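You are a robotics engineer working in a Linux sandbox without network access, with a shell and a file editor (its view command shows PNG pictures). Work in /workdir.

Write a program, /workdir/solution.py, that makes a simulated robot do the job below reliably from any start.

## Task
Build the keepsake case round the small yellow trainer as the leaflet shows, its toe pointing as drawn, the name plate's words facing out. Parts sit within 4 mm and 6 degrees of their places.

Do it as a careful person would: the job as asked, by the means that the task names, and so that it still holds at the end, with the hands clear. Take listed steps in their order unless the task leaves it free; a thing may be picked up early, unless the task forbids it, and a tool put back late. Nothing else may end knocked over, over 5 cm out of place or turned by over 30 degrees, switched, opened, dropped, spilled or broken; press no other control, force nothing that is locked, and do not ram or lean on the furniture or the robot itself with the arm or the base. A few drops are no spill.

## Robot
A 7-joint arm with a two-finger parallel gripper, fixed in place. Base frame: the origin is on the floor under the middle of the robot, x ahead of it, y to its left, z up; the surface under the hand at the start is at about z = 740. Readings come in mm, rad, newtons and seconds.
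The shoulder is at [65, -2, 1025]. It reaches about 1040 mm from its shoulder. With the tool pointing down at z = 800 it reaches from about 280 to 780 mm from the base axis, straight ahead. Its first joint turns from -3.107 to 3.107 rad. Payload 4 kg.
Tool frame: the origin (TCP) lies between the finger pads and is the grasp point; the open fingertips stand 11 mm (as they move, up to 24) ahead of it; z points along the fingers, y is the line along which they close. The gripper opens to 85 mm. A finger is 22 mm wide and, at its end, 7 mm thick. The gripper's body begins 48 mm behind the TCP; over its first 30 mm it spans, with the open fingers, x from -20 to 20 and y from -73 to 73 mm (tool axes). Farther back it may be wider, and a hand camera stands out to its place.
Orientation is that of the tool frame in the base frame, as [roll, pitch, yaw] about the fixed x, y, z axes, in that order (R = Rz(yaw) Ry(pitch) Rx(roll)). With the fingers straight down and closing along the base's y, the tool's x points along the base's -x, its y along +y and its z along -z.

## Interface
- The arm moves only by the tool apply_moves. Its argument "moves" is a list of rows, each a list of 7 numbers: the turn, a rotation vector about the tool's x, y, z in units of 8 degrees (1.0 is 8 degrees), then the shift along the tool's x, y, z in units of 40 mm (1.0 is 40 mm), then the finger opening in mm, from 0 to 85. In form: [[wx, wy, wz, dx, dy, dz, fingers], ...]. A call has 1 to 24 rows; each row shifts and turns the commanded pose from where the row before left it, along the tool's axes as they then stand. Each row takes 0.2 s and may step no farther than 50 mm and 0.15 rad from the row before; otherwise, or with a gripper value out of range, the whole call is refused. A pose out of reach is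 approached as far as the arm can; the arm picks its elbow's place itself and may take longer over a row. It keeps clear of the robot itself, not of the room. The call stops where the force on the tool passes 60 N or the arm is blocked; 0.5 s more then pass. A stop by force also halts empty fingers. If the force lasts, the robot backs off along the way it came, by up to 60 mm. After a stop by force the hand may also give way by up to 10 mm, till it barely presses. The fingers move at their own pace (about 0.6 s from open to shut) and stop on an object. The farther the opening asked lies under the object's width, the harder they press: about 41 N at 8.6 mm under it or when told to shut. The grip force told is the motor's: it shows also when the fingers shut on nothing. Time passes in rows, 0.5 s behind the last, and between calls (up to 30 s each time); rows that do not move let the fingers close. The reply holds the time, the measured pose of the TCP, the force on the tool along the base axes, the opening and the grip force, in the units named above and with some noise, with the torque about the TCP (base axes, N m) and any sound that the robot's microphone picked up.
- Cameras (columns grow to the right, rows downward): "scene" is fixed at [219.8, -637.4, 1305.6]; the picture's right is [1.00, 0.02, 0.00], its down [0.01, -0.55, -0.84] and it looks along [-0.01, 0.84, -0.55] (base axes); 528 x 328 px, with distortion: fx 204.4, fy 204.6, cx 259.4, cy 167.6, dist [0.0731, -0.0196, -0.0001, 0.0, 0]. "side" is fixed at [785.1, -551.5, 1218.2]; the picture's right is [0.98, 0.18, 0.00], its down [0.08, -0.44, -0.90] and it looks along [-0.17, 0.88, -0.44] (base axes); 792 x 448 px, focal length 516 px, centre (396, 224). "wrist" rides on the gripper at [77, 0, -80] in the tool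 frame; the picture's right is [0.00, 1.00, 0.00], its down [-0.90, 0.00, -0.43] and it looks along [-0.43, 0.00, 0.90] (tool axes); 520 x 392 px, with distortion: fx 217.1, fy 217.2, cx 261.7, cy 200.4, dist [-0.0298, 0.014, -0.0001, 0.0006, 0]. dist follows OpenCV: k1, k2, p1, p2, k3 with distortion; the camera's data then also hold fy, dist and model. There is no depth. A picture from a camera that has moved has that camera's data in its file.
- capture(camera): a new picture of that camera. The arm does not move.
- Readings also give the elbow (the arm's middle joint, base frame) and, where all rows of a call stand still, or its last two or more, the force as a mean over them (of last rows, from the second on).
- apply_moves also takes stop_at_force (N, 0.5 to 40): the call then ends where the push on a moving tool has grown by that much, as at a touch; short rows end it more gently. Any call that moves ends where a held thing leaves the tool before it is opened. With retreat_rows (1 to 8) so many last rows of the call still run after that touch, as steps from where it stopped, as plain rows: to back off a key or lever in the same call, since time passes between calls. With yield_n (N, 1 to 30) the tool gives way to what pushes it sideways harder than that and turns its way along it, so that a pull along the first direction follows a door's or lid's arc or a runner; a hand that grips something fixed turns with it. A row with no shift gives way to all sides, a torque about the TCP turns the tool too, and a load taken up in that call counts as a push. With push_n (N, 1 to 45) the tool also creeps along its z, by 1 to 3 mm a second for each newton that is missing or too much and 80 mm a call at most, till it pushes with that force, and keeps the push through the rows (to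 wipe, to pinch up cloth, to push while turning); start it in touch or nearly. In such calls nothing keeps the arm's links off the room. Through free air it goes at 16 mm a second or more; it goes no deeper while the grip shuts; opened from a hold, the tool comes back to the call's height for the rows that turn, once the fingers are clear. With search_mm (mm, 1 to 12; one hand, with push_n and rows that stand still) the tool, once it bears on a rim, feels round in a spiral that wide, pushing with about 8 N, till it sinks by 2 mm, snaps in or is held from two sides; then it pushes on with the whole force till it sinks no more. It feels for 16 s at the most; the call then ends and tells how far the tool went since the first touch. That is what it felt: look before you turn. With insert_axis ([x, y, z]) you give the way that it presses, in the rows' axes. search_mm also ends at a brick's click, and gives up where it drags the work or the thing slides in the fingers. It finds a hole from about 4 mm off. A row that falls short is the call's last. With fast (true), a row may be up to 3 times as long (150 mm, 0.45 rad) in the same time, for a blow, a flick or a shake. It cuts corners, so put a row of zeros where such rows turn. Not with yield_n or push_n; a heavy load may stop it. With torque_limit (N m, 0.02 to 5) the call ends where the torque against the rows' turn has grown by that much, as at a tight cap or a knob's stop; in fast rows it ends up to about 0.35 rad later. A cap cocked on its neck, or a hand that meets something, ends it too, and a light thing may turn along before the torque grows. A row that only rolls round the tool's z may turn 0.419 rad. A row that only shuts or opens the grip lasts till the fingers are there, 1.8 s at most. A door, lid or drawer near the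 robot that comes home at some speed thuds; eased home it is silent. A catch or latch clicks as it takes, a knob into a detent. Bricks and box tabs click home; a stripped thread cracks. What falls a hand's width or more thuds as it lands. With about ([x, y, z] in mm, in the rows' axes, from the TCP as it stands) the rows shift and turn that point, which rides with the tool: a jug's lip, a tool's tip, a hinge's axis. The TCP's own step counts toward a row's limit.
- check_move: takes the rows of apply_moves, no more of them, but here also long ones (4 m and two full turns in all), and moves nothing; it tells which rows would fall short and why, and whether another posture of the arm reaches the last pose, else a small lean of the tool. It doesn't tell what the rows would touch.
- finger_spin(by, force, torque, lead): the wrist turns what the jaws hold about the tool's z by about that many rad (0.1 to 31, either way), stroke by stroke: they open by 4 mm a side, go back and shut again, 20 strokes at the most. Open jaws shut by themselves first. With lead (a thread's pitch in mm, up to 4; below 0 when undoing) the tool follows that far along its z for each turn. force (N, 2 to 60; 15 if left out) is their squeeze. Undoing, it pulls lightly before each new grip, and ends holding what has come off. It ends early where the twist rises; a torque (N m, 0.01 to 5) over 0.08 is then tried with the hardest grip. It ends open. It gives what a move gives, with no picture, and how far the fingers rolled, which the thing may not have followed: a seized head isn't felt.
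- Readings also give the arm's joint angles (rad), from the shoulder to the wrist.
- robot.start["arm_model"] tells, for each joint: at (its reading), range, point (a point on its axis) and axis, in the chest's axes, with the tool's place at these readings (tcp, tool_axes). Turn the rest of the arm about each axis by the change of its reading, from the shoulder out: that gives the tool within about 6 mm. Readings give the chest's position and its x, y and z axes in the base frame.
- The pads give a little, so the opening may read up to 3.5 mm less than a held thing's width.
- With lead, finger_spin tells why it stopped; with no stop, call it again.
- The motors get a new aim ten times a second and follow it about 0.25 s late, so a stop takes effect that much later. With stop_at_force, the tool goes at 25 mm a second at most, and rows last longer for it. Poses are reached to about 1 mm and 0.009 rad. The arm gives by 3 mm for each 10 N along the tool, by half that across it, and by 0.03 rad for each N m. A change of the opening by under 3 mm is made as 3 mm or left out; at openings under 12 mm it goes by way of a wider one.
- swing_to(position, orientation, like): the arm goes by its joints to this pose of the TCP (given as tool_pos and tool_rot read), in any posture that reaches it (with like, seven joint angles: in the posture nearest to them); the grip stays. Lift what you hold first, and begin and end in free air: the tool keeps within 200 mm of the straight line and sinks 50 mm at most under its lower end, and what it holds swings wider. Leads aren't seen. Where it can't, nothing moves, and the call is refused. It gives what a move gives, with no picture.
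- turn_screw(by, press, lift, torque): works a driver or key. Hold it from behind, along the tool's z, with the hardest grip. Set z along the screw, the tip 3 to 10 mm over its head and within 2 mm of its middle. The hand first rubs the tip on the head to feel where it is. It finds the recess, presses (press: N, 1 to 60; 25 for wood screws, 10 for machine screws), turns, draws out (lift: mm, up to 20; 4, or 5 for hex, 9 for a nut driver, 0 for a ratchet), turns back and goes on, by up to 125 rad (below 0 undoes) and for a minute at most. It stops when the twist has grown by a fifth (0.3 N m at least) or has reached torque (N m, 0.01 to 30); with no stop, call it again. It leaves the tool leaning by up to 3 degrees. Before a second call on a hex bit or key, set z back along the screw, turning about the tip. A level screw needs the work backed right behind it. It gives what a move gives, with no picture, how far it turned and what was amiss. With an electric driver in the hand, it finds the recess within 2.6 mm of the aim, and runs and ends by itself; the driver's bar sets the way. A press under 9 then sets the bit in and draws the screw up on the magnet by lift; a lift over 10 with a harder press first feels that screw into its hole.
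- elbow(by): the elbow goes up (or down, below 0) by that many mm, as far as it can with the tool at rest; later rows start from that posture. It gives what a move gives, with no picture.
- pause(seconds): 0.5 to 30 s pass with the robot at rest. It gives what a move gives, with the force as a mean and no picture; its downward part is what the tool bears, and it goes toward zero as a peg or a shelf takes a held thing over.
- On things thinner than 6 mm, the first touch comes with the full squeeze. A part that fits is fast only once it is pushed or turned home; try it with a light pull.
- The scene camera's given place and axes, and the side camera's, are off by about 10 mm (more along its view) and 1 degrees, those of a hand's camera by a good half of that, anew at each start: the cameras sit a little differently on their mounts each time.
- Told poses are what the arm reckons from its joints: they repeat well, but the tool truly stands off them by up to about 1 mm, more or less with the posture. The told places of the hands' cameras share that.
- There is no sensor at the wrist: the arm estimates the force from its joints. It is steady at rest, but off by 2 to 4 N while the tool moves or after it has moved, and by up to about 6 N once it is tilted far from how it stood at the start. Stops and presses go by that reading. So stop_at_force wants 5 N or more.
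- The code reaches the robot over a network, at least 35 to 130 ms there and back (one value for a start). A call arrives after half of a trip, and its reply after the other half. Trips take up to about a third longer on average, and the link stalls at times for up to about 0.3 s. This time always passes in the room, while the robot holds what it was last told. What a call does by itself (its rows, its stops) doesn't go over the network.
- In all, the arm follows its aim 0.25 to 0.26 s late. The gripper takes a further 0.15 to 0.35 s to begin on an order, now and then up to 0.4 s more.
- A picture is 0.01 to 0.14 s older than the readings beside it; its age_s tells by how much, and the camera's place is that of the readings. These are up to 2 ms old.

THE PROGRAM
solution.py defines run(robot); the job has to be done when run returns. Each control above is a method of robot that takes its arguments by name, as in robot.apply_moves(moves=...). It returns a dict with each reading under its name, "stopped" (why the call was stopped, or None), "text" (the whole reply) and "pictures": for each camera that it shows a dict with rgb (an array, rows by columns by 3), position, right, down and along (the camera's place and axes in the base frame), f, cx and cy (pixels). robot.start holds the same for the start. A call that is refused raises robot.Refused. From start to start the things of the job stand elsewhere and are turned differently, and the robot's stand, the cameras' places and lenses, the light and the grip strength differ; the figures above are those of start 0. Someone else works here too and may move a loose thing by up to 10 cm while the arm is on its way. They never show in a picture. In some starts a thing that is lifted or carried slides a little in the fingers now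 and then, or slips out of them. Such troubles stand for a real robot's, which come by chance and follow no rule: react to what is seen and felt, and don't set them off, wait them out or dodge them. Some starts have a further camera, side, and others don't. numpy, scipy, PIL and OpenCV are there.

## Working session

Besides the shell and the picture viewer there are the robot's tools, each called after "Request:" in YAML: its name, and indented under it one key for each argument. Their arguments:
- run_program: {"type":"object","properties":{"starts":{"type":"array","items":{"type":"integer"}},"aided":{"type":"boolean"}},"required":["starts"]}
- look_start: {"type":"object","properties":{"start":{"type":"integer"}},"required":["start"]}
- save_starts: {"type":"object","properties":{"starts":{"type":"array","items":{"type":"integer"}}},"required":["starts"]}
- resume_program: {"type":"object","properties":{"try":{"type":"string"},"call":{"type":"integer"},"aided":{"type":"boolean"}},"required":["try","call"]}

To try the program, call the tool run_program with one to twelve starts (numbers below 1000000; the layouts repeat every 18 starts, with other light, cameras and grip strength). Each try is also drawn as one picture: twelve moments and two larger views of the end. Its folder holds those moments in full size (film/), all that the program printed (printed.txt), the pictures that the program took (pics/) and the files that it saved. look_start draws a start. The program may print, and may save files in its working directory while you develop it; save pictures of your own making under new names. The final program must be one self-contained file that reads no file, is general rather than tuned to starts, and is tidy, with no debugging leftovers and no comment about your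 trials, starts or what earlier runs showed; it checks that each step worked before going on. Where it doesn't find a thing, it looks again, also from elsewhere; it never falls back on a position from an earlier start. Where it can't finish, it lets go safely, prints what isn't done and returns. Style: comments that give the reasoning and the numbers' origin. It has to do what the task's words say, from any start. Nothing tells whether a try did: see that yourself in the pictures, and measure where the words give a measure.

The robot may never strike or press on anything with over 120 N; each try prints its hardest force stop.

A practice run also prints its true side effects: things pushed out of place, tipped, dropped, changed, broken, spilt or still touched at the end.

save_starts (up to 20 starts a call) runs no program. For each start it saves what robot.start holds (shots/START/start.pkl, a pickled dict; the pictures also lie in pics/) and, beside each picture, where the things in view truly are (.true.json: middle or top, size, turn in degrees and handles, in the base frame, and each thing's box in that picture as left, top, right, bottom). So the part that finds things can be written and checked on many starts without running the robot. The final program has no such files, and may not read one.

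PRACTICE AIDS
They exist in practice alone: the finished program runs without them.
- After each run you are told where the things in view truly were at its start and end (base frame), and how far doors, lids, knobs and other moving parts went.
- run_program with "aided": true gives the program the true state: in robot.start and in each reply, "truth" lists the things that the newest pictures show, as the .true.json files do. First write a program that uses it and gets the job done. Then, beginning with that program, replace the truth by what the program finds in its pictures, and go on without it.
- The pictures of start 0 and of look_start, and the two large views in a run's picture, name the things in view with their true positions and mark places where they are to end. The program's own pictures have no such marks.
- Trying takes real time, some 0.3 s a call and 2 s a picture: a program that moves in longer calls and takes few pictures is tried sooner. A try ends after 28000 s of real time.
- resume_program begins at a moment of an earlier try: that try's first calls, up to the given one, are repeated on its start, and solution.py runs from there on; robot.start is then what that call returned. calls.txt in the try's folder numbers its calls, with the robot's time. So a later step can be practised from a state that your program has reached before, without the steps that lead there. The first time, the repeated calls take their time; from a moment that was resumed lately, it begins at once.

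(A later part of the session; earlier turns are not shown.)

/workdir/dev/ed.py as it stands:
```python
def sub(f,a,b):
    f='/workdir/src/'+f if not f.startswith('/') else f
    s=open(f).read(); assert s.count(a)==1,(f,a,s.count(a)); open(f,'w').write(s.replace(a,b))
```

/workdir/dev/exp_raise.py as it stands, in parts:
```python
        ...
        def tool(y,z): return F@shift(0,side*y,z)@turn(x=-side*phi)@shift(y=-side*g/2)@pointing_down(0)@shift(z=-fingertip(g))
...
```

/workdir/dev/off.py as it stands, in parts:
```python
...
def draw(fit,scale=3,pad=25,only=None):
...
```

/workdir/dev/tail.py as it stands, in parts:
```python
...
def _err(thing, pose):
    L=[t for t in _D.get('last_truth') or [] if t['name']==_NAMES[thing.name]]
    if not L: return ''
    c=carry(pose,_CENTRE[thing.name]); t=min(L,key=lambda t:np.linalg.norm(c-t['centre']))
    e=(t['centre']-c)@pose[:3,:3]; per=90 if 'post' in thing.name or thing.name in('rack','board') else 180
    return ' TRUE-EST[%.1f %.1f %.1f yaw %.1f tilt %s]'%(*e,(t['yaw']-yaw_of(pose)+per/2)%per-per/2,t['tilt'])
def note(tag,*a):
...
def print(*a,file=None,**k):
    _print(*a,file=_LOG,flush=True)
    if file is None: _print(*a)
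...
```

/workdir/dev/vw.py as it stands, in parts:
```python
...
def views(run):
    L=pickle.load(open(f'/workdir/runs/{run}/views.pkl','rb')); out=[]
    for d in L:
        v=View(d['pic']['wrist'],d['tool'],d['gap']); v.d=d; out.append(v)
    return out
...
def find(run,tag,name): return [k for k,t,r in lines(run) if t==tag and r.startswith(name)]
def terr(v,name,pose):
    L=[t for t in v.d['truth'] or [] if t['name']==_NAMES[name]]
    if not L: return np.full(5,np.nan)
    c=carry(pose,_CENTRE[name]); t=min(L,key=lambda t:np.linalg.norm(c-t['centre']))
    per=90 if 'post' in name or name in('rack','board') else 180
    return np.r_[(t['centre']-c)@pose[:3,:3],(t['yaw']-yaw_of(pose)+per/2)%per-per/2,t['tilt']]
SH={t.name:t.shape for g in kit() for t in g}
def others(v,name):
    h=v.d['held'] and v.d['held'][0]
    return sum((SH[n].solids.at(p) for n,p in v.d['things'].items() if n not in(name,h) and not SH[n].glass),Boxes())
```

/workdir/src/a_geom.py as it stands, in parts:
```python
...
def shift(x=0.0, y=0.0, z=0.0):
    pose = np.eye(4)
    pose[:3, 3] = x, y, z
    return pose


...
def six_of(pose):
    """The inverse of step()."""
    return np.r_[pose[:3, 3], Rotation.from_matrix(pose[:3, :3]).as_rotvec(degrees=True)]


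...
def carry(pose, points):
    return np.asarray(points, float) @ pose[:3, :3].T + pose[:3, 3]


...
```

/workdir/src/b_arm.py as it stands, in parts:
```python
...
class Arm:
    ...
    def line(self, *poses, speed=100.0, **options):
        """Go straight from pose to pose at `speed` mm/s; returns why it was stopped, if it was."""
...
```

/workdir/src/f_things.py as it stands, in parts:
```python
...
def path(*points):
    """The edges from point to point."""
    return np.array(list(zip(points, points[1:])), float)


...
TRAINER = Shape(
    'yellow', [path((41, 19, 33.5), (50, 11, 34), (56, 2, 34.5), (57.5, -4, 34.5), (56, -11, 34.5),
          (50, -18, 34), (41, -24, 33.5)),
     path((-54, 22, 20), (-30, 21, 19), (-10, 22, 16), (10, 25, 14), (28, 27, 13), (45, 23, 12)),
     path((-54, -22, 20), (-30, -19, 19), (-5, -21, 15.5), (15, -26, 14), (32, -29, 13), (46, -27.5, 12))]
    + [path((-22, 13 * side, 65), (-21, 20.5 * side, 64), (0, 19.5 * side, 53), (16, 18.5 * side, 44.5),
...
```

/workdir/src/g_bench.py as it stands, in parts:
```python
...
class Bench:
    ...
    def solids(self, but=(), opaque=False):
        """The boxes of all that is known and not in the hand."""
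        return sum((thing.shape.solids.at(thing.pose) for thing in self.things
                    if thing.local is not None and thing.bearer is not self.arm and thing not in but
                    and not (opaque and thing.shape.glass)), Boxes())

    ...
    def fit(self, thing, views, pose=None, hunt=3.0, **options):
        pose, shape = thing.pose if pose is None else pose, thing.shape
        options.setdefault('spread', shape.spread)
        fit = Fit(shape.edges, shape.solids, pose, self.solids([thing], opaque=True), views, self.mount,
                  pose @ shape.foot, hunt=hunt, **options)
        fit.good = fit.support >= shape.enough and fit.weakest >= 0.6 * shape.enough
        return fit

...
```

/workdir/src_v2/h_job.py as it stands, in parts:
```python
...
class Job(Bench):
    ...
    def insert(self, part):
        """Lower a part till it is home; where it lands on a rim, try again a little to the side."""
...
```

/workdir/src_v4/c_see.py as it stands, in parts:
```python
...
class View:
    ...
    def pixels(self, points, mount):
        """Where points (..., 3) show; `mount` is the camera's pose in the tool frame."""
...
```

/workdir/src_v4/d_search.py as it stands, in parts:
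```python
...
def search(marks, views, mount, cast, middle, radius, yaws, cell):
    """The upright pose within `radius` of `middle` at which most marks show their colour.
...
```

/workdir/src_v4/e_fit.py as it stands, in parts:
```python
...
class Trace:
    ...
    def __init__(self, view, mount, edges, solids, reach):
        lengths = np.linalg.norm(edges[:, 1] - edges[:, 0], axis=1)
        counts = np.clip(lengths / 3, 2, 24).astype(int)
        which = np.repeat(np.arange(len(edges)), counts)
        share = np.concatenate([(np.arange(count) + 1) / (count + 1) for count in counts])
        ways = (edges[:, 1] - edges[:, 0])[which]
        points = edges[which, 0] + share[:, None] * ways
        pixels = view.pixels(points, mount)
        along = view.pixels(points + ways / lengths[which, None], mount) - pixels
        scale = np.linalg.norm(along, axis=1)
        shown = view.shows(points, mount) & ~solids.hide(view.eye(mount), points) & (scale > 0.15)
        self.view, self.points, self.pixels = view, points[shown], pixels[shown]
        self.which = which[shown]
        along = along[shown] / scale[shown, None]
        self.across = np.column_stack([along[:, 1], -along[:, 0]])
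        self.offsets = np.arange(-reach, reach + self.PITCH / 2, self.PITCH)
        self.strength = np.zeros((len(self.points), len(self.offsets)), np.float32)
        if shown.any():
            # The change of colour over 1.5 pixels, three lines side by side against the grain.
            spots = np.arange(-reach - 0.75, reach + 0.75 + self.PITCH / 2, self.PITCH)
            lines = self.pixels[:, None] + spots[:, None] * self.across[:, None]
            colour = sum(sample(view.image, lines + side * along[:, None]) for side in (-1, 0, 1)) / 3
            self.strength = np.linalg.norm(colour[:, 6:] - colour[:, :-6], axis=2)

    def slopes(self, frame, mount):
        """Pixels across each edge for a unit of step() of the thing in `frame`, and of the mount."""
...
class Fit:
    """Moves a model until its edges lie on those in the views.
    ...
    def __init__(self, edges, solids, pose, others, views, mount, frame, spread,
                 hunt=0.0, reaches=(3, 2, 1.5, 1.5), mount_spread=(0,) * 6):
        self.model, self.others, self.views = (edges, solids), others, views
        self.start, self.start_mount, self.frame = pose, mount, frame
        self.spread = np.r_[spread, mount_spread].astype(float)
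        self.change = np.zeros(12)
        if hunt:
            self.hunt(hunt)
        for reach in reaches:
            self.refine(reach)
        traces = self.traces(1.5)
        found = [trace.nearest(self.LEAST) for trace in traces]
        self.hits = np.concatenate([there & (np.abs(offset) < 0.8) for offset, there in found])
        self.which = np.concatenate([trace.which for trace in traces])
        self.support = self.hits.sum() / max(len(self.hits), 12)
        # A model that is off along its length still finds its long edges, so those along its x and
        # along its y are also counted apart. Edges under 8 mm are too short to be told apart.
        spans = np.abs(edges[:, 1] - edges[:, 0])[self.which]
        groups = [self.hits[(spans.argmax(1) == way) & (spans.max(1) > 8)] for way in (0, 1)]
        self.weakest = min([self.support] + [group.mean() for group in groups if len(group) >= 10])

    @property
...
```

```bash
cd /workdir && cat > /tmp/m.py <<'E'
exec(open('/workdir/dev/vw.py').read())
V=views('022_start50')
cv2.imwrite('/tmp/m.png',cv2.cvtColor(np.vstack([np.hstack([V[0].rgb,V[1].rgb]),np.hstack([V[2].rgb,V[3].rgb])]),cv2.COLOR_RGB2BGR))
E
python3 /tmp/m.py; sed -n '/^1[0-9][0-9]:/p' runs/022_start50/calls.txt | awk '$2>280 && $2<305'
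```

```text
(no output)
```

View /tmp/m.png

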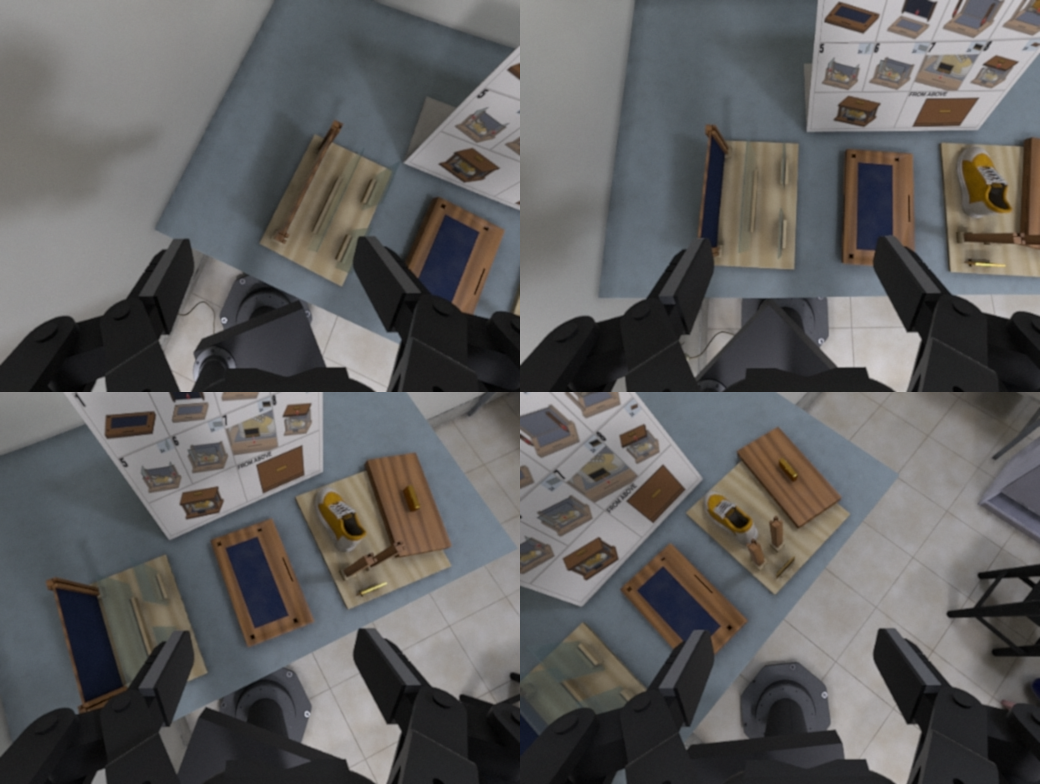

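```bash
cd /workdir && awk '$2>262 && $2<312' runs/022_start50/calls.txt | tr '\n' ';'; cat > /tmp/m.py <<'E'
exec(open('/workdir/dev/vw.py').read())
V=views('022_start50')
for k in range(23,30): print(k,V[k].d['clock'],six_of(V[k].tool),V[k].tool[:3,2],V[k].tool[:3,0])
print({n:six_of(p)[[0,1,2,5]].round() for n,p in V[26].d['things'].items()})
E
python3 /tmp/m.py; for r in runs/016_start* runs/022_start*; do f=$r/log.txt; [ -f $f ] || f=$r/printed.txt; a=$(grep -m1 "plan: trainer" $f | sed 's/.*\[/[/' | tr -s ' '); b=$(grep -m1 "gripped: trainer" $f | sed -e 's/.*trainer \([0-9.]*\) .*believed/\1/'); c=$(grep -m1 "hover: trainer" $f | sed 's/.*believed//'); d=$(grep -m1 "placed: trainer" $f | sed -e 's/.*sup \([^ ]*\).*}/\1/' | tr -s ' '); echo "${r#runs/} $a $b $c $d" | sed 's/TRUE-EST//g'; done
```

```text
81 269.4 s swing_to;82 270.4 s pause;83 270.4 s capture;84 273.5 s swing_to;85 274.9 s swing_to;86 276.4 s apply_moves;87 277.9 s apply_moves;88 279.5 s apply_moves;89 280.6 s pause;90 280.7 s capture;91 294.4 s swing_to;92 295.5 s pause;93 295.5 s capture;94 301.4 s swing_to;95 303.8 s apply_moves;96 308.8 s swing_to;97 309.9 s pause;98 309.9 s capture;23 242.0 [ 593.1    12.   1112.8  -157.85  -75.66  -14.1 ] [ 0.11  0.14 -0.98] [0.62 0.77 0.18]
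24 270.4 [213.8  559.9  916.4  165.52  47.9  -28.92] [-0.29 -0.18 -0.94] [ 0.8   0.5  -0.34]
25 280.6 [  49.2   456.8   917.5  -153.57  -44.03  -55.91] [ 0.55  0.34 -0.77] [0.65 0.41 0.64]
26 295.5 [ 277.1   412.1   917.9   -69.56 -125.18  -25.12] [-0.34  0.54 -0.77] [-0.41  0.65  0.64]
27 309.9 [ 229.5   509.   1011.5   173.31   42.61   -7.38] [-0.07 -0.04 -1.  ] [ 0.88  0.46 -0.09]
28 320.8 [  32.9   406.2  1015.7  -156.3   -38.13  -56.85] [ 0.57  0.3  -0.77] [0.68 0.35 0.64]
29 335.9 [ 323.9   323.   1015.2   -74.34 -122.43  -26.68] [-0.3   0.57 -0.76] [-0.35  0.68  0.64]
{'base': array([480., 197., 758.,  40.]), 'rack': array([672.,   8., 748.,  41.]), 'board': array([692., -22., 748., -49.]), 'leaflet': array([656., 286., 740., -45.]), 'back wall': array([ 221.,  510.,  749., -103.]), 'left post': array([566.,   7., 866., -49.]), 'right post': array([606., -38., 866., -49.]), 'trainer': array([684.,  72., 747.,  42.]), 'left pane': array([666., -91., 848.,  41.]), 'right pane': array([771.,   2., 848.,  41.]), 'long pane': array([672.,   8., 848.,  41.]), 'name plate': array([546., -50., 778., -49.]), 'lid': array([784., -83., 783.,  31.])}
016_start36    
016_start37 [ -74.93 -0. 67.82 123.66 -123.66 -7.56] 7.2  0.55/0.50 [0.27 3.44 0.31 0. 0. 3.65]
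016_start38 [ -74.95 2.24 67.62 119.41 -118.14 3.13] 7.9  0.76/0.76 [ 0.63 0.85 0.29 0. 0. -0.16]
016_start39 [ -74.95 2.24 67.62 119.41 -118.14 3.13] 8.1  0.86/0.82 [-0.25 -2.53 0.34 0. 0. -2.36]
016_start40 [ -74.95 2.24 67.62 119.41 -118.14 3.13] 8.2  0.93/0.91 [-0.17 0.55 0.28 0. 0. 0.56]
016_start41 [ -74.93 -0. 67.82 123.66 -123.66 -7.56] 7.3  0.86/0.83 [0.19 3.77 0.14 0. 0. 3.29]
016_start42 [ -74.93 -0. 67.82 123.66 -123.66 -7.56] 7.2  0.89/0.87 [ 0.76 -0.07 0.22 0. 0. -0.29]
016_start43    
016_start44 [ -74.95 2.24 67.62 119.41 -118.14 3.13] 8.5  0.85/0.84 [0.85 1.42 0.16 0. 0. 1.26]
016_start45    
016_start46    
016_start47 [ -74.93 -0. 67.82 123.66 -123.66 -7.56] 7.5  0.87/0.84 [0.09 0.71 0.38 0. 0. 0.29]
022_start48 [ -74.93 -0. 67.82 123.66 -123.66 -7.56] 7.6 [0.5 -0.4 -1.2 yaw 0.0 tilt 0]  [0.5 -0.8 -0.6 yaw -0.3 tilt 0] 0.87/0.84 [ 0.51 0.01 0.28 0. 0. -0.4 ]
022_start49 [ -74.93 0. 67.82 -123.66 -123.66 7.56] 7.3 [0.1 -0.2 -1.3 yaw 0.0 tilt 0]  [0.6 -0.5 -1.1 yaw -0.1 tilt 0] 0.62/0.54 [-0.29 1.66 0.23 0. 0. 0.05]
022_start50 [ -74.93 -0. 67.82 123.66 -123.66 -7.56] 7.2 [0.4 -0.3 -0.6 yaw 0.5 tilt 0]  [0.1 -0.2 -0.6 yaw 0.1 tilt 0] 0.78/0.76 [ 0.02 -0.19 0.3 0. 0. -0.18]
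022_start51 [ -74.93 -0. 67.82 123.66 -123.66 -7.56] 7.5 [-0.1 -0.9 -0.9 yaw -1.1 tilt 0]  [0.7 -1.4 -1.8 yaw -0.9 tilt 1] 0.86/0.80 [-0.84 -0.65 0.3 0. 0. -0.86]
022_start52 [ -74.93 0. 67.82 -123.66 -123.66 7.56] 7.1 [0.3 -1.1 -0.5 yaw 0.2 tilt 0]  [0.1 -0.1 -1.4 yaw 0.3 tilt 0] 0.76/0.72 [-0.17 0.01 0.41 0. 0. -0.24]
022_start53 [ -74.93 -0. 67.82 123.66 -123.66 -7.56] 7.6 [1.0 -0.6 -1.1 yaw 0.4 tilt 0]  [-0.2 -0.7 -0.8 yaw -0.3 tilt 0] 0.74/0.74 [ 0.23 -0.83 0.39 0. 0. 0.17]
022_start54 [ -74.95 2.24 67.62 119.41 -118.14 3.13] 8.0 [0.1 1.2 -0.1 yaw 0.8 tilt 1]  [-0.2 0.3 -0.4 yaw 0.7 tilt 1] 0.70/0.61 [0.29 2.22 0.21 0. 0. 0.82]
022_start55 [ -74.93 -0. 67.82 123.66 -123.66 -7.56] 7.0 [0.5 1.4 -0.9 yaw 1.3 tilt 0]  [0.6 1.8 -1.3 yaw 1.7 tilt 0] 0.56/0.45 [-0.01 1.58 0.33 0. 0. 1.07]
022_start56 [ -74.95 2.24 67.62 119.41 -118.14 3.13] 8.4 [0.5 1.6 -0.0 yaw 0.6 tilt 0]  [0.1 1.3 -0.7 yaw 0.8 tilt 1] 0.84/0.81 [0.07 2.99 0.35 0. 0. 1.26]
022_start57 [ -74.95 2.24 67.62 119.41 -118.14 3.13] 8.2 [0.3 0.3 1.4 yaw 0.9 tilt 1]  [0.5 -0.2 0.0 yaw 0.3 tilt 0] 0.84/0.78 [-0.5 1.52 0.34 0. 0. 0.62]
022_start58 [ -74.95 2.24 67.62 119.41 -118.14 3.13] 8.7 [-0.1 -0.1 -0.3 yaw -0.3 tilt 0]  [-0.2 -1.0 0.3 yaw 0.0 tilt 3] 0.67/0.57 [-0.02 -1.99 0.4 0. 0. -1.33]
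022_start59 [ -74.93 -0. 67.82 123.66 -123.66 -7.56] 7.7 [0.9 0.9 -0.8 yaw 1.4 tilt 0]  [0.9 0.4 -0.5 yaw 0.6 tilt 0] 0.78/0.76 [-0.31 0.74 0.01 0. 0. 0.41]
```

```bash
cd /workdir && cat > /tmp/m.py <<'E'
exec(open('/workdir/dev/vw.py').read())
ims=[]
for run in ('022_start55','022_start49','022_start58','022_start48'):
    V=views(run); k=find(run,'placed','trainer')[0]; v=V[k]
    P=v.d['things']['trainer']
    f=Fit(TRAINER.edges,TRAINER.solids,P,others(v,'trainer'),[v],v.d['mount'],P,TRAINER.spread,hunt=3)
    print(run,f.support); ims+=draw(f,4,12)
H=max(i.shape[0] for i in ims); W=max(i.shape[1] for i in ims)
ims=[cv2.copyMakeBorder(i,0,H-i.shape[0],0,W-i.shape[1],0) for i in ims]
cv2.imwrite('/tmp/m.png',np.vstack([np.hstack(ims[:2]),np.hstack(ims[2:])]))
E
python3 /tmp/m.py
```

```text
022_start55 0.5673076923076923
022_start49 0.6153846153846154
022_start58 0.6730769230769231
022_start48 0.8666666666666667
```

View /tmp/m.png

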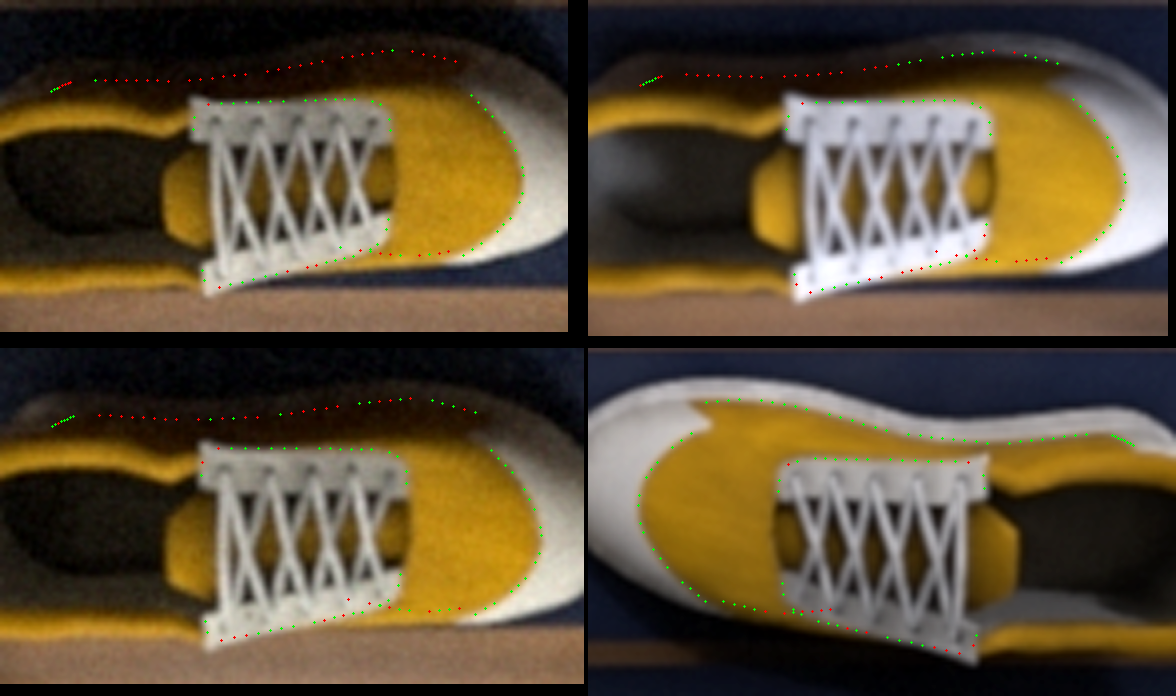

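```bash
cd /workdir && cp -r src src_v5 && cat > /tmp/e6.py <<'E'
import sys; sys.path.insert(0,'/workdir/dev')
from ed import sub
sub('e_fit.py',"""        if shown.any():
""","""        self.dark = np.zeros(len(self.points), bool)
        if shown.any():
""")
sub('e_fit.py',"""colour[:, :-6], axis=2)
""","""colour[:, :-6], axis=2)
            self.dark = colour[..., :3].max((1, 2)) < 60
""")
sub('e_fit.py',"""        self.hits = np.concatenate([there & (np.abs(offset) < 0.8) for offset, there in found])
        self.which = np.concatenate([trace.which for trace in traces])
        self.support = self.hits.sum() / max(len(self.hits), 12)
""","""        self.hits = np.concatenate([there & (np.abs(offset) < 0.8) for offset, there in found])
        # An edge that isn't found in deep shadow says little against the fit.
        counts = np.where(np.concatenate([trace.dark for trace in traces]) & ~self.hits, 0.3, 1)
        self.support = self.hits.sum() / max(counts.sum(), 12)
""")
sub('e_fit.py',"""        spans = np.abs(edges[:, 1] - edges[:, 0])[self.which]
        groups = [self.hits[(spans.argmax(1) == way) & (spans.max(1) > 8)] for way in (0, 1)]
        self.weakest = min([self.support] + [group.mean() for group in groups if len(group) >= 10])
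""","""        spans = np.abs(edges[:, 1] - edges[:, 0])[np.concatenate([trace.which for trace in traces])]
        groups = [(spans.argmax(1) == way) & (spans.max(1) > 8) for way in (0, 1)]
        self.weakest = min([self.support] + [self.hits[group].sum() / counts[group].sum()
                                             for group in groups if group.sum() >= 9])
""")
sub('f_things.py',"""    'yellow', [path((41, 19, 33.5), (50, 11, 34), (56, 2, 34.5), (57.5, -4, 34.5), (56, -11, 34.5),
          (50, -18, 34), (41, -24, 33.5)),
""","""    'yellow',
    [path((41, 19, 33.5), (50.5, 11, 34), (56.8, 1, 34.5), (57.2, -9, 34.5), (50.5, -18, 34), (41, -24, 33.5)),
""")
E
python3 /tmp/e6.py; cat > /tmp/m.py <<'E'
exec(open('/workdir/dev/vw.py').read())
for run in sorted(glob.glob('/workdir/runs/022_*'))+sorted(glob.glob('/workdir/runs/016_*')):
    run=run.split('/')[-1]
    if not find(run,'placed','trainer'): continue
    V=views(run); k=find(run,'placed','trainer')[0]; v=V[k]
    P=v.d['things']['trainer']; out=[]
    for dx in (0,-27,-15,15,27):
        f=Fit(TRAINER.edges,TRAINER.solids,P@shift(dx),others(v,'trainer'),[v],v.d['mount'],P,TRAINER.spread,hunt=3)
        out.append('%.2f/%.2f'%(f.support,f.weakest))
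        if not dx: e=terr(v,'trainer',f.pose)
    print(run,out,e)
E
python3 /tmp/m.py
```

```text
022_start48 ['0.86/0.84', '0.36/0.33', '0.48/0.00', '0.45/0.45', '0.46/0.39'] [ 0.5  -0.16 -0.72  0.19  0.  ]
022_start49 ['0.74/0.66', '0.48/0.00', '0.42/0.00', '0.56/0.55', '0.47/0.29'] [-0.95 -0.54 -0.7  -0.23  0.  ]
022_start50 ['0.79/0.76', '0.36/0.00', '0.44/0.00', '0.44/0.44', '0.45/0.45'] [-1.07  0.21 -0.75  0.25  0.  ]
022_start51 ['0.90/0.85', '0.56/0.33', '0.62/0.22', '0.42/0.33', '0.52/0.39'] [-0.18 -0.03 -0.73 -0.23  0.  ]
022_start52 ['0.81/0.81', '0.55/0.55', '0.58/0.22', '0.56/0.22', '0.58/0.44'] [-0.07 -0.51 -0.74 -0.39  0.  ]
022_start53 ['0.79/0.77', '0.59/0.44', '0.59/0.00', '0.60/0.60', '0.47/0.22'] [-0.6  -0.23 -0.85 -0.59  0.  ]
022_start54 ['0.73/0.68', '0.40/0.36', '0.42/0.11', '0.49/0.36', '0.50/0.24'] [ 0.04 -0.51 -0.69 -0.05  0.  ]
022_start55 ['0.72/0.61', '0.42/0.40', '0.49/0.22', '0.50/0.50', '0.48/0.39'] [ 0.46  0.92 -0.79 -0.01  0.  ]
022_start56 ['0.85/0.81', '0.46/0.33', '0.46/0.11', '0.44/0.44', '0.51/0.36'] [ 0.17 -0.07 -0.81  0.38  0.  ]
022_start57 ['0.87/0.83', '0.59/0.57', '0.59/0.00', '0.38/0.38', '0.46/0.46'] [-0.45  0.08 -0.77 -0.21  0.  ]
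022_start58 ['0.78/0.69', '0.58/0.58', '0.47/0.11', '0.52/0.47', '0.57/0.18'] [-0.23 -0.61 -0.87  0.24  0.  ]
022_start59 ['0.79/0.77', '0.49/0.44', '0.42/0.00', '0.45/0.11', '0.47/0.47'] [ 0.38 -0.92 -0.52  0.25  0.  ]
016_start37 ['0.73/0.68', '0.43/0.22', '0.40/0.12', '0.41/0.16', '0.40/0.36'] [nan nan nan nan nan]
016_start38 ['0.80/0.77', '0.40/0.00', '0.44/0.22', '0.43/0.41', '0.46/0.46'] [nan nan nan nan nan]
016_start39 ['0.90/0.89', '0.59/0.59', '0.61/0.00', '0.54/0.54', '0.50/0.43'] [nan nan nan nan nan]
016_start40 ['0.92/0.89', '0.54/0.54', '0.54/0.11', '0.61/0.61', '0.55/0.55'] [nan nan nan nan nan]
016_start41 ['0.86/0.81', '0.46/0.36', '0.48/0.11', '0.58/0.58', '0.43/0.00'] [nan nan nan nan nan]
016_start42 ['0.89/0.88', '0.60/0.56', '0.54/0.11', '0.51/0.51', '0.57/0.57'] [nan nan nan nan nan]
016_start44 ['0.83/0.81', '0.41/0.39', '0.53/0.00', '0.48/0.48', '0.50/0.50'] [nan nan nan nan nan]
016_start47 ['0.88/0.84', '0.53/0.44', '0.49/0.00', '0.43/0.43', '0.55/0.55'] [nan nan nan nan nan]
```

```bash
cd /workdir && cat > /tmp/m.py <<'E'
exec(open('/workdir/dev/vw.py').read())
V=views('022_start54'); ims=[]
W=views('022_start52'); k=find('022_start52','hover','left pane')[0]; j=find('022_start52','hover','long pane')[0]
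for v in (V[38],V[39],V[40],W[k],W[j]):
    name,local=v.d['held']; P=v.tool@local; h=SH[name].solids.half[0,0]
    im=cv2.resize(v.rgb[40:330,200:320,::-1],None,fx=2.6,fy=2.6,interpolation=cv2.INTER_CUBIC)
    for p in v.pixels(carry(P,[(x,0,z) for x in(-h,h) for z in (0,-100)]),v.d['mount']):
        q=((p-(200,40)+.5)*2.6).astype(int); cv2.line(im,(int(q[0])+25,int(q[1])),(int(q[0])+45,int(q[1])),(0,0,255),1)
    ims.append(im)
cv2.imwrite('/tmp/m.png',np.hstack(ims))
E
python3 /tmp/m.py
```

```text
(no output)
```

View /tmp/m.png

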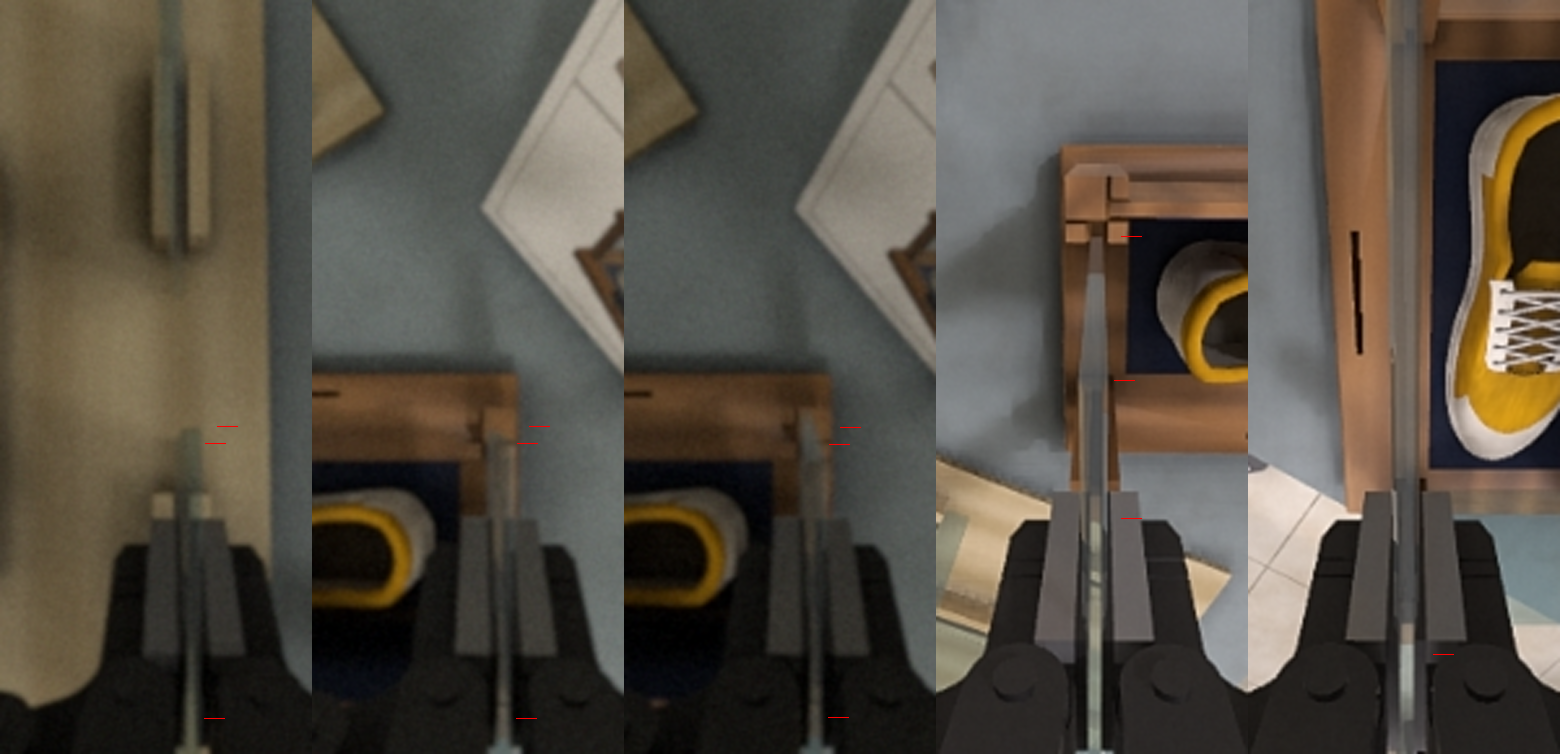

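```bash
cd /workdir && cat > dev/felt.py <<'E'
import sys,glob,re,os
for run in sys.argv[1:]:
  for r in sorted(glob.glob(f'/workdir/runs/{run}_start*')):
    f=r+'/log.txt' if os.path.exists(r+'/log.txt') else r+'/printed.txt'; out=[]; cur=None
    for l in open(f):
        m=re.search(r'hover: (\w+ ?\w*?)( believed.*)?$',l)
        if m: cur=[m[1],[],(m[2] or '').replace(' believed TRUE-EST','')]; out.append(cur)
        m=re.search(r'felt: .*\] (-?[\d.]+) \[',l)
        if m and cur: cur[1].append(m[1])
    bad=[f'{n} {e} {" ".join(h[:9])}{"..%d"%len(h) if len(h)>9 else ""}' for n,h,e in out if len(h)>1]
    if bad: print(r.split('/')[-1],len(out),' | '.join(bad))
E
python3 dev/felt.py 016 021 022
```

```text
016_start36 2 back wall  believed 14.2 14.5 12.5 -0.2
016_start37 10 right post  believed 8.0 20.9 -0.1
016_start40 5 left pane  believed -0.6 31.3 31.0 18.4 18.3 18.4 18.1 18.1 18.4..20
016_start41 11 lid believed  2.8 3.8 3.1 3.1 2.7 2.8 2.8 2.9 2.9..19
021_start1 3 back wall [0.3 -0.1 -0.4 yaw -0.0 tilt 0] 0.1 0.9
021_start10 3 back wall [-0.0 0.2 -5.7 yaw -0.1 tilt 0] 5.5 -0.5 | left post [-0.4 -0.1 0.2 yaw -0.3 tilt 0] 26.1 38.8 0.1 -1.1
022_start48 9 name plate [-0.1 -0.4 -0.1 yaw -0.4 tilt 0] 8.1 8.1 8.0 8.0 -0.1
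022_start50 4 back wall [0.1 1.0 -13.7 yaw 0.1 tilt 0] 13.9 26.7 0.2
022_start53 10 lid [0.6 -0.0 -5.5 yaw 0.5 tilt 0] 5.0 5.6 4.4 4.6 4.5 4.4 4.5 4.4 4.3..19
022_start54 6 right post [0.1 0.8 -1.7 yaw -0.6 tilt 0] 13.1 14.5 0.2 | left pane [1.6 0.4 -3.4 yaw -0.0 tilt 4] 100.4 102.9 100.7 100.5 100.8 100.4 100.5 100.4 100.7..19 | left pane [3.2 0.2 -5.1 yaw -0.2 tilt 10] 99.5 101.1 99.9 99.9 99.6 99.4 99.1 99.4 99.6..22
022_start59 9 left post [0.7 -0.4 -0.5 yaw 0.7 tilt 0] 11.5 13.5 -0.1
```

```bash
cd /workdir && cat runs/02[12]_*/log.txt runs/016_*/log.txt runs/016_*/printed.txt 2>/dev/null | python3 -c "
import sys,re,collections
D=collections.defaultdict(list)
for l in sys.stdin:
    m=re.search(r'felt: ([a-z ]+) \[.*\] (-?[\d.]+) \[',l)
    if m and float(m[2])<6: D[m[1].split()[-1]].append(float(m[2]))
for k,v in D.items(): print(k,len(v),sorted(v)[:5],sorted(v)[-5:])
"; sed -n 128,136p src/h_job.py
```

```text
wall 46 [-0.6, -0.3, -0.2, -0.2, -0.2] [5.1, 5.3, 5.5, 5.6, 5.7]
post 51 [-1.1, -1.0, -0.7, -0.5, -0.4] [2.8, 3.0, 3.5, 4.3, 5.3]
trainer 23 [-0.5, -0.1, -0.1, -0.0, 0.1] [1.4, 1.5, 1.8, 1.8, 1.8]
pane 45 [-0.6, -0.6, -0.6, -0.6, -0.5] [0.4, 3.0, 3.8, 3.9, 4.7]
plate 15 [-0.3, -0.2, -0.2, -0.1, 0.0] [0.2, 0.7, 0.7, 2.8, 3.6]
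lid 53 [-1.2, -0.8, -0.6, -0.5, -0.4] [4.6, 4.6, 4.7, 5.0, 5.6]
        strain = maximum_filter(strain.reshape([len(ticks) for ticks in grid]), (3, 1, 3)).ravel()
        # Beyond 5 cm or 30 degrees the base would count as out of place: only as a last resort.
        way, yaw = np.hypot(moves[:, 0], moves[:, 1]), np.abs(moves[:, 2])
        effort = (way + yaw > 0) + way / 60 + yaw / 40 + 20 * ((way > 44) | (yaw > 26))
        solids = self.solids([self.base] + [part for part in self.parts if part.bearer is self.base])
        for move in moves[np.argsort(strain + effort)]:
            if not move.any() or min(BASE.solids.at(moved(move * share)).gap(solids) for share in (1, 0.5)) > 6:
                return moved(move)
```

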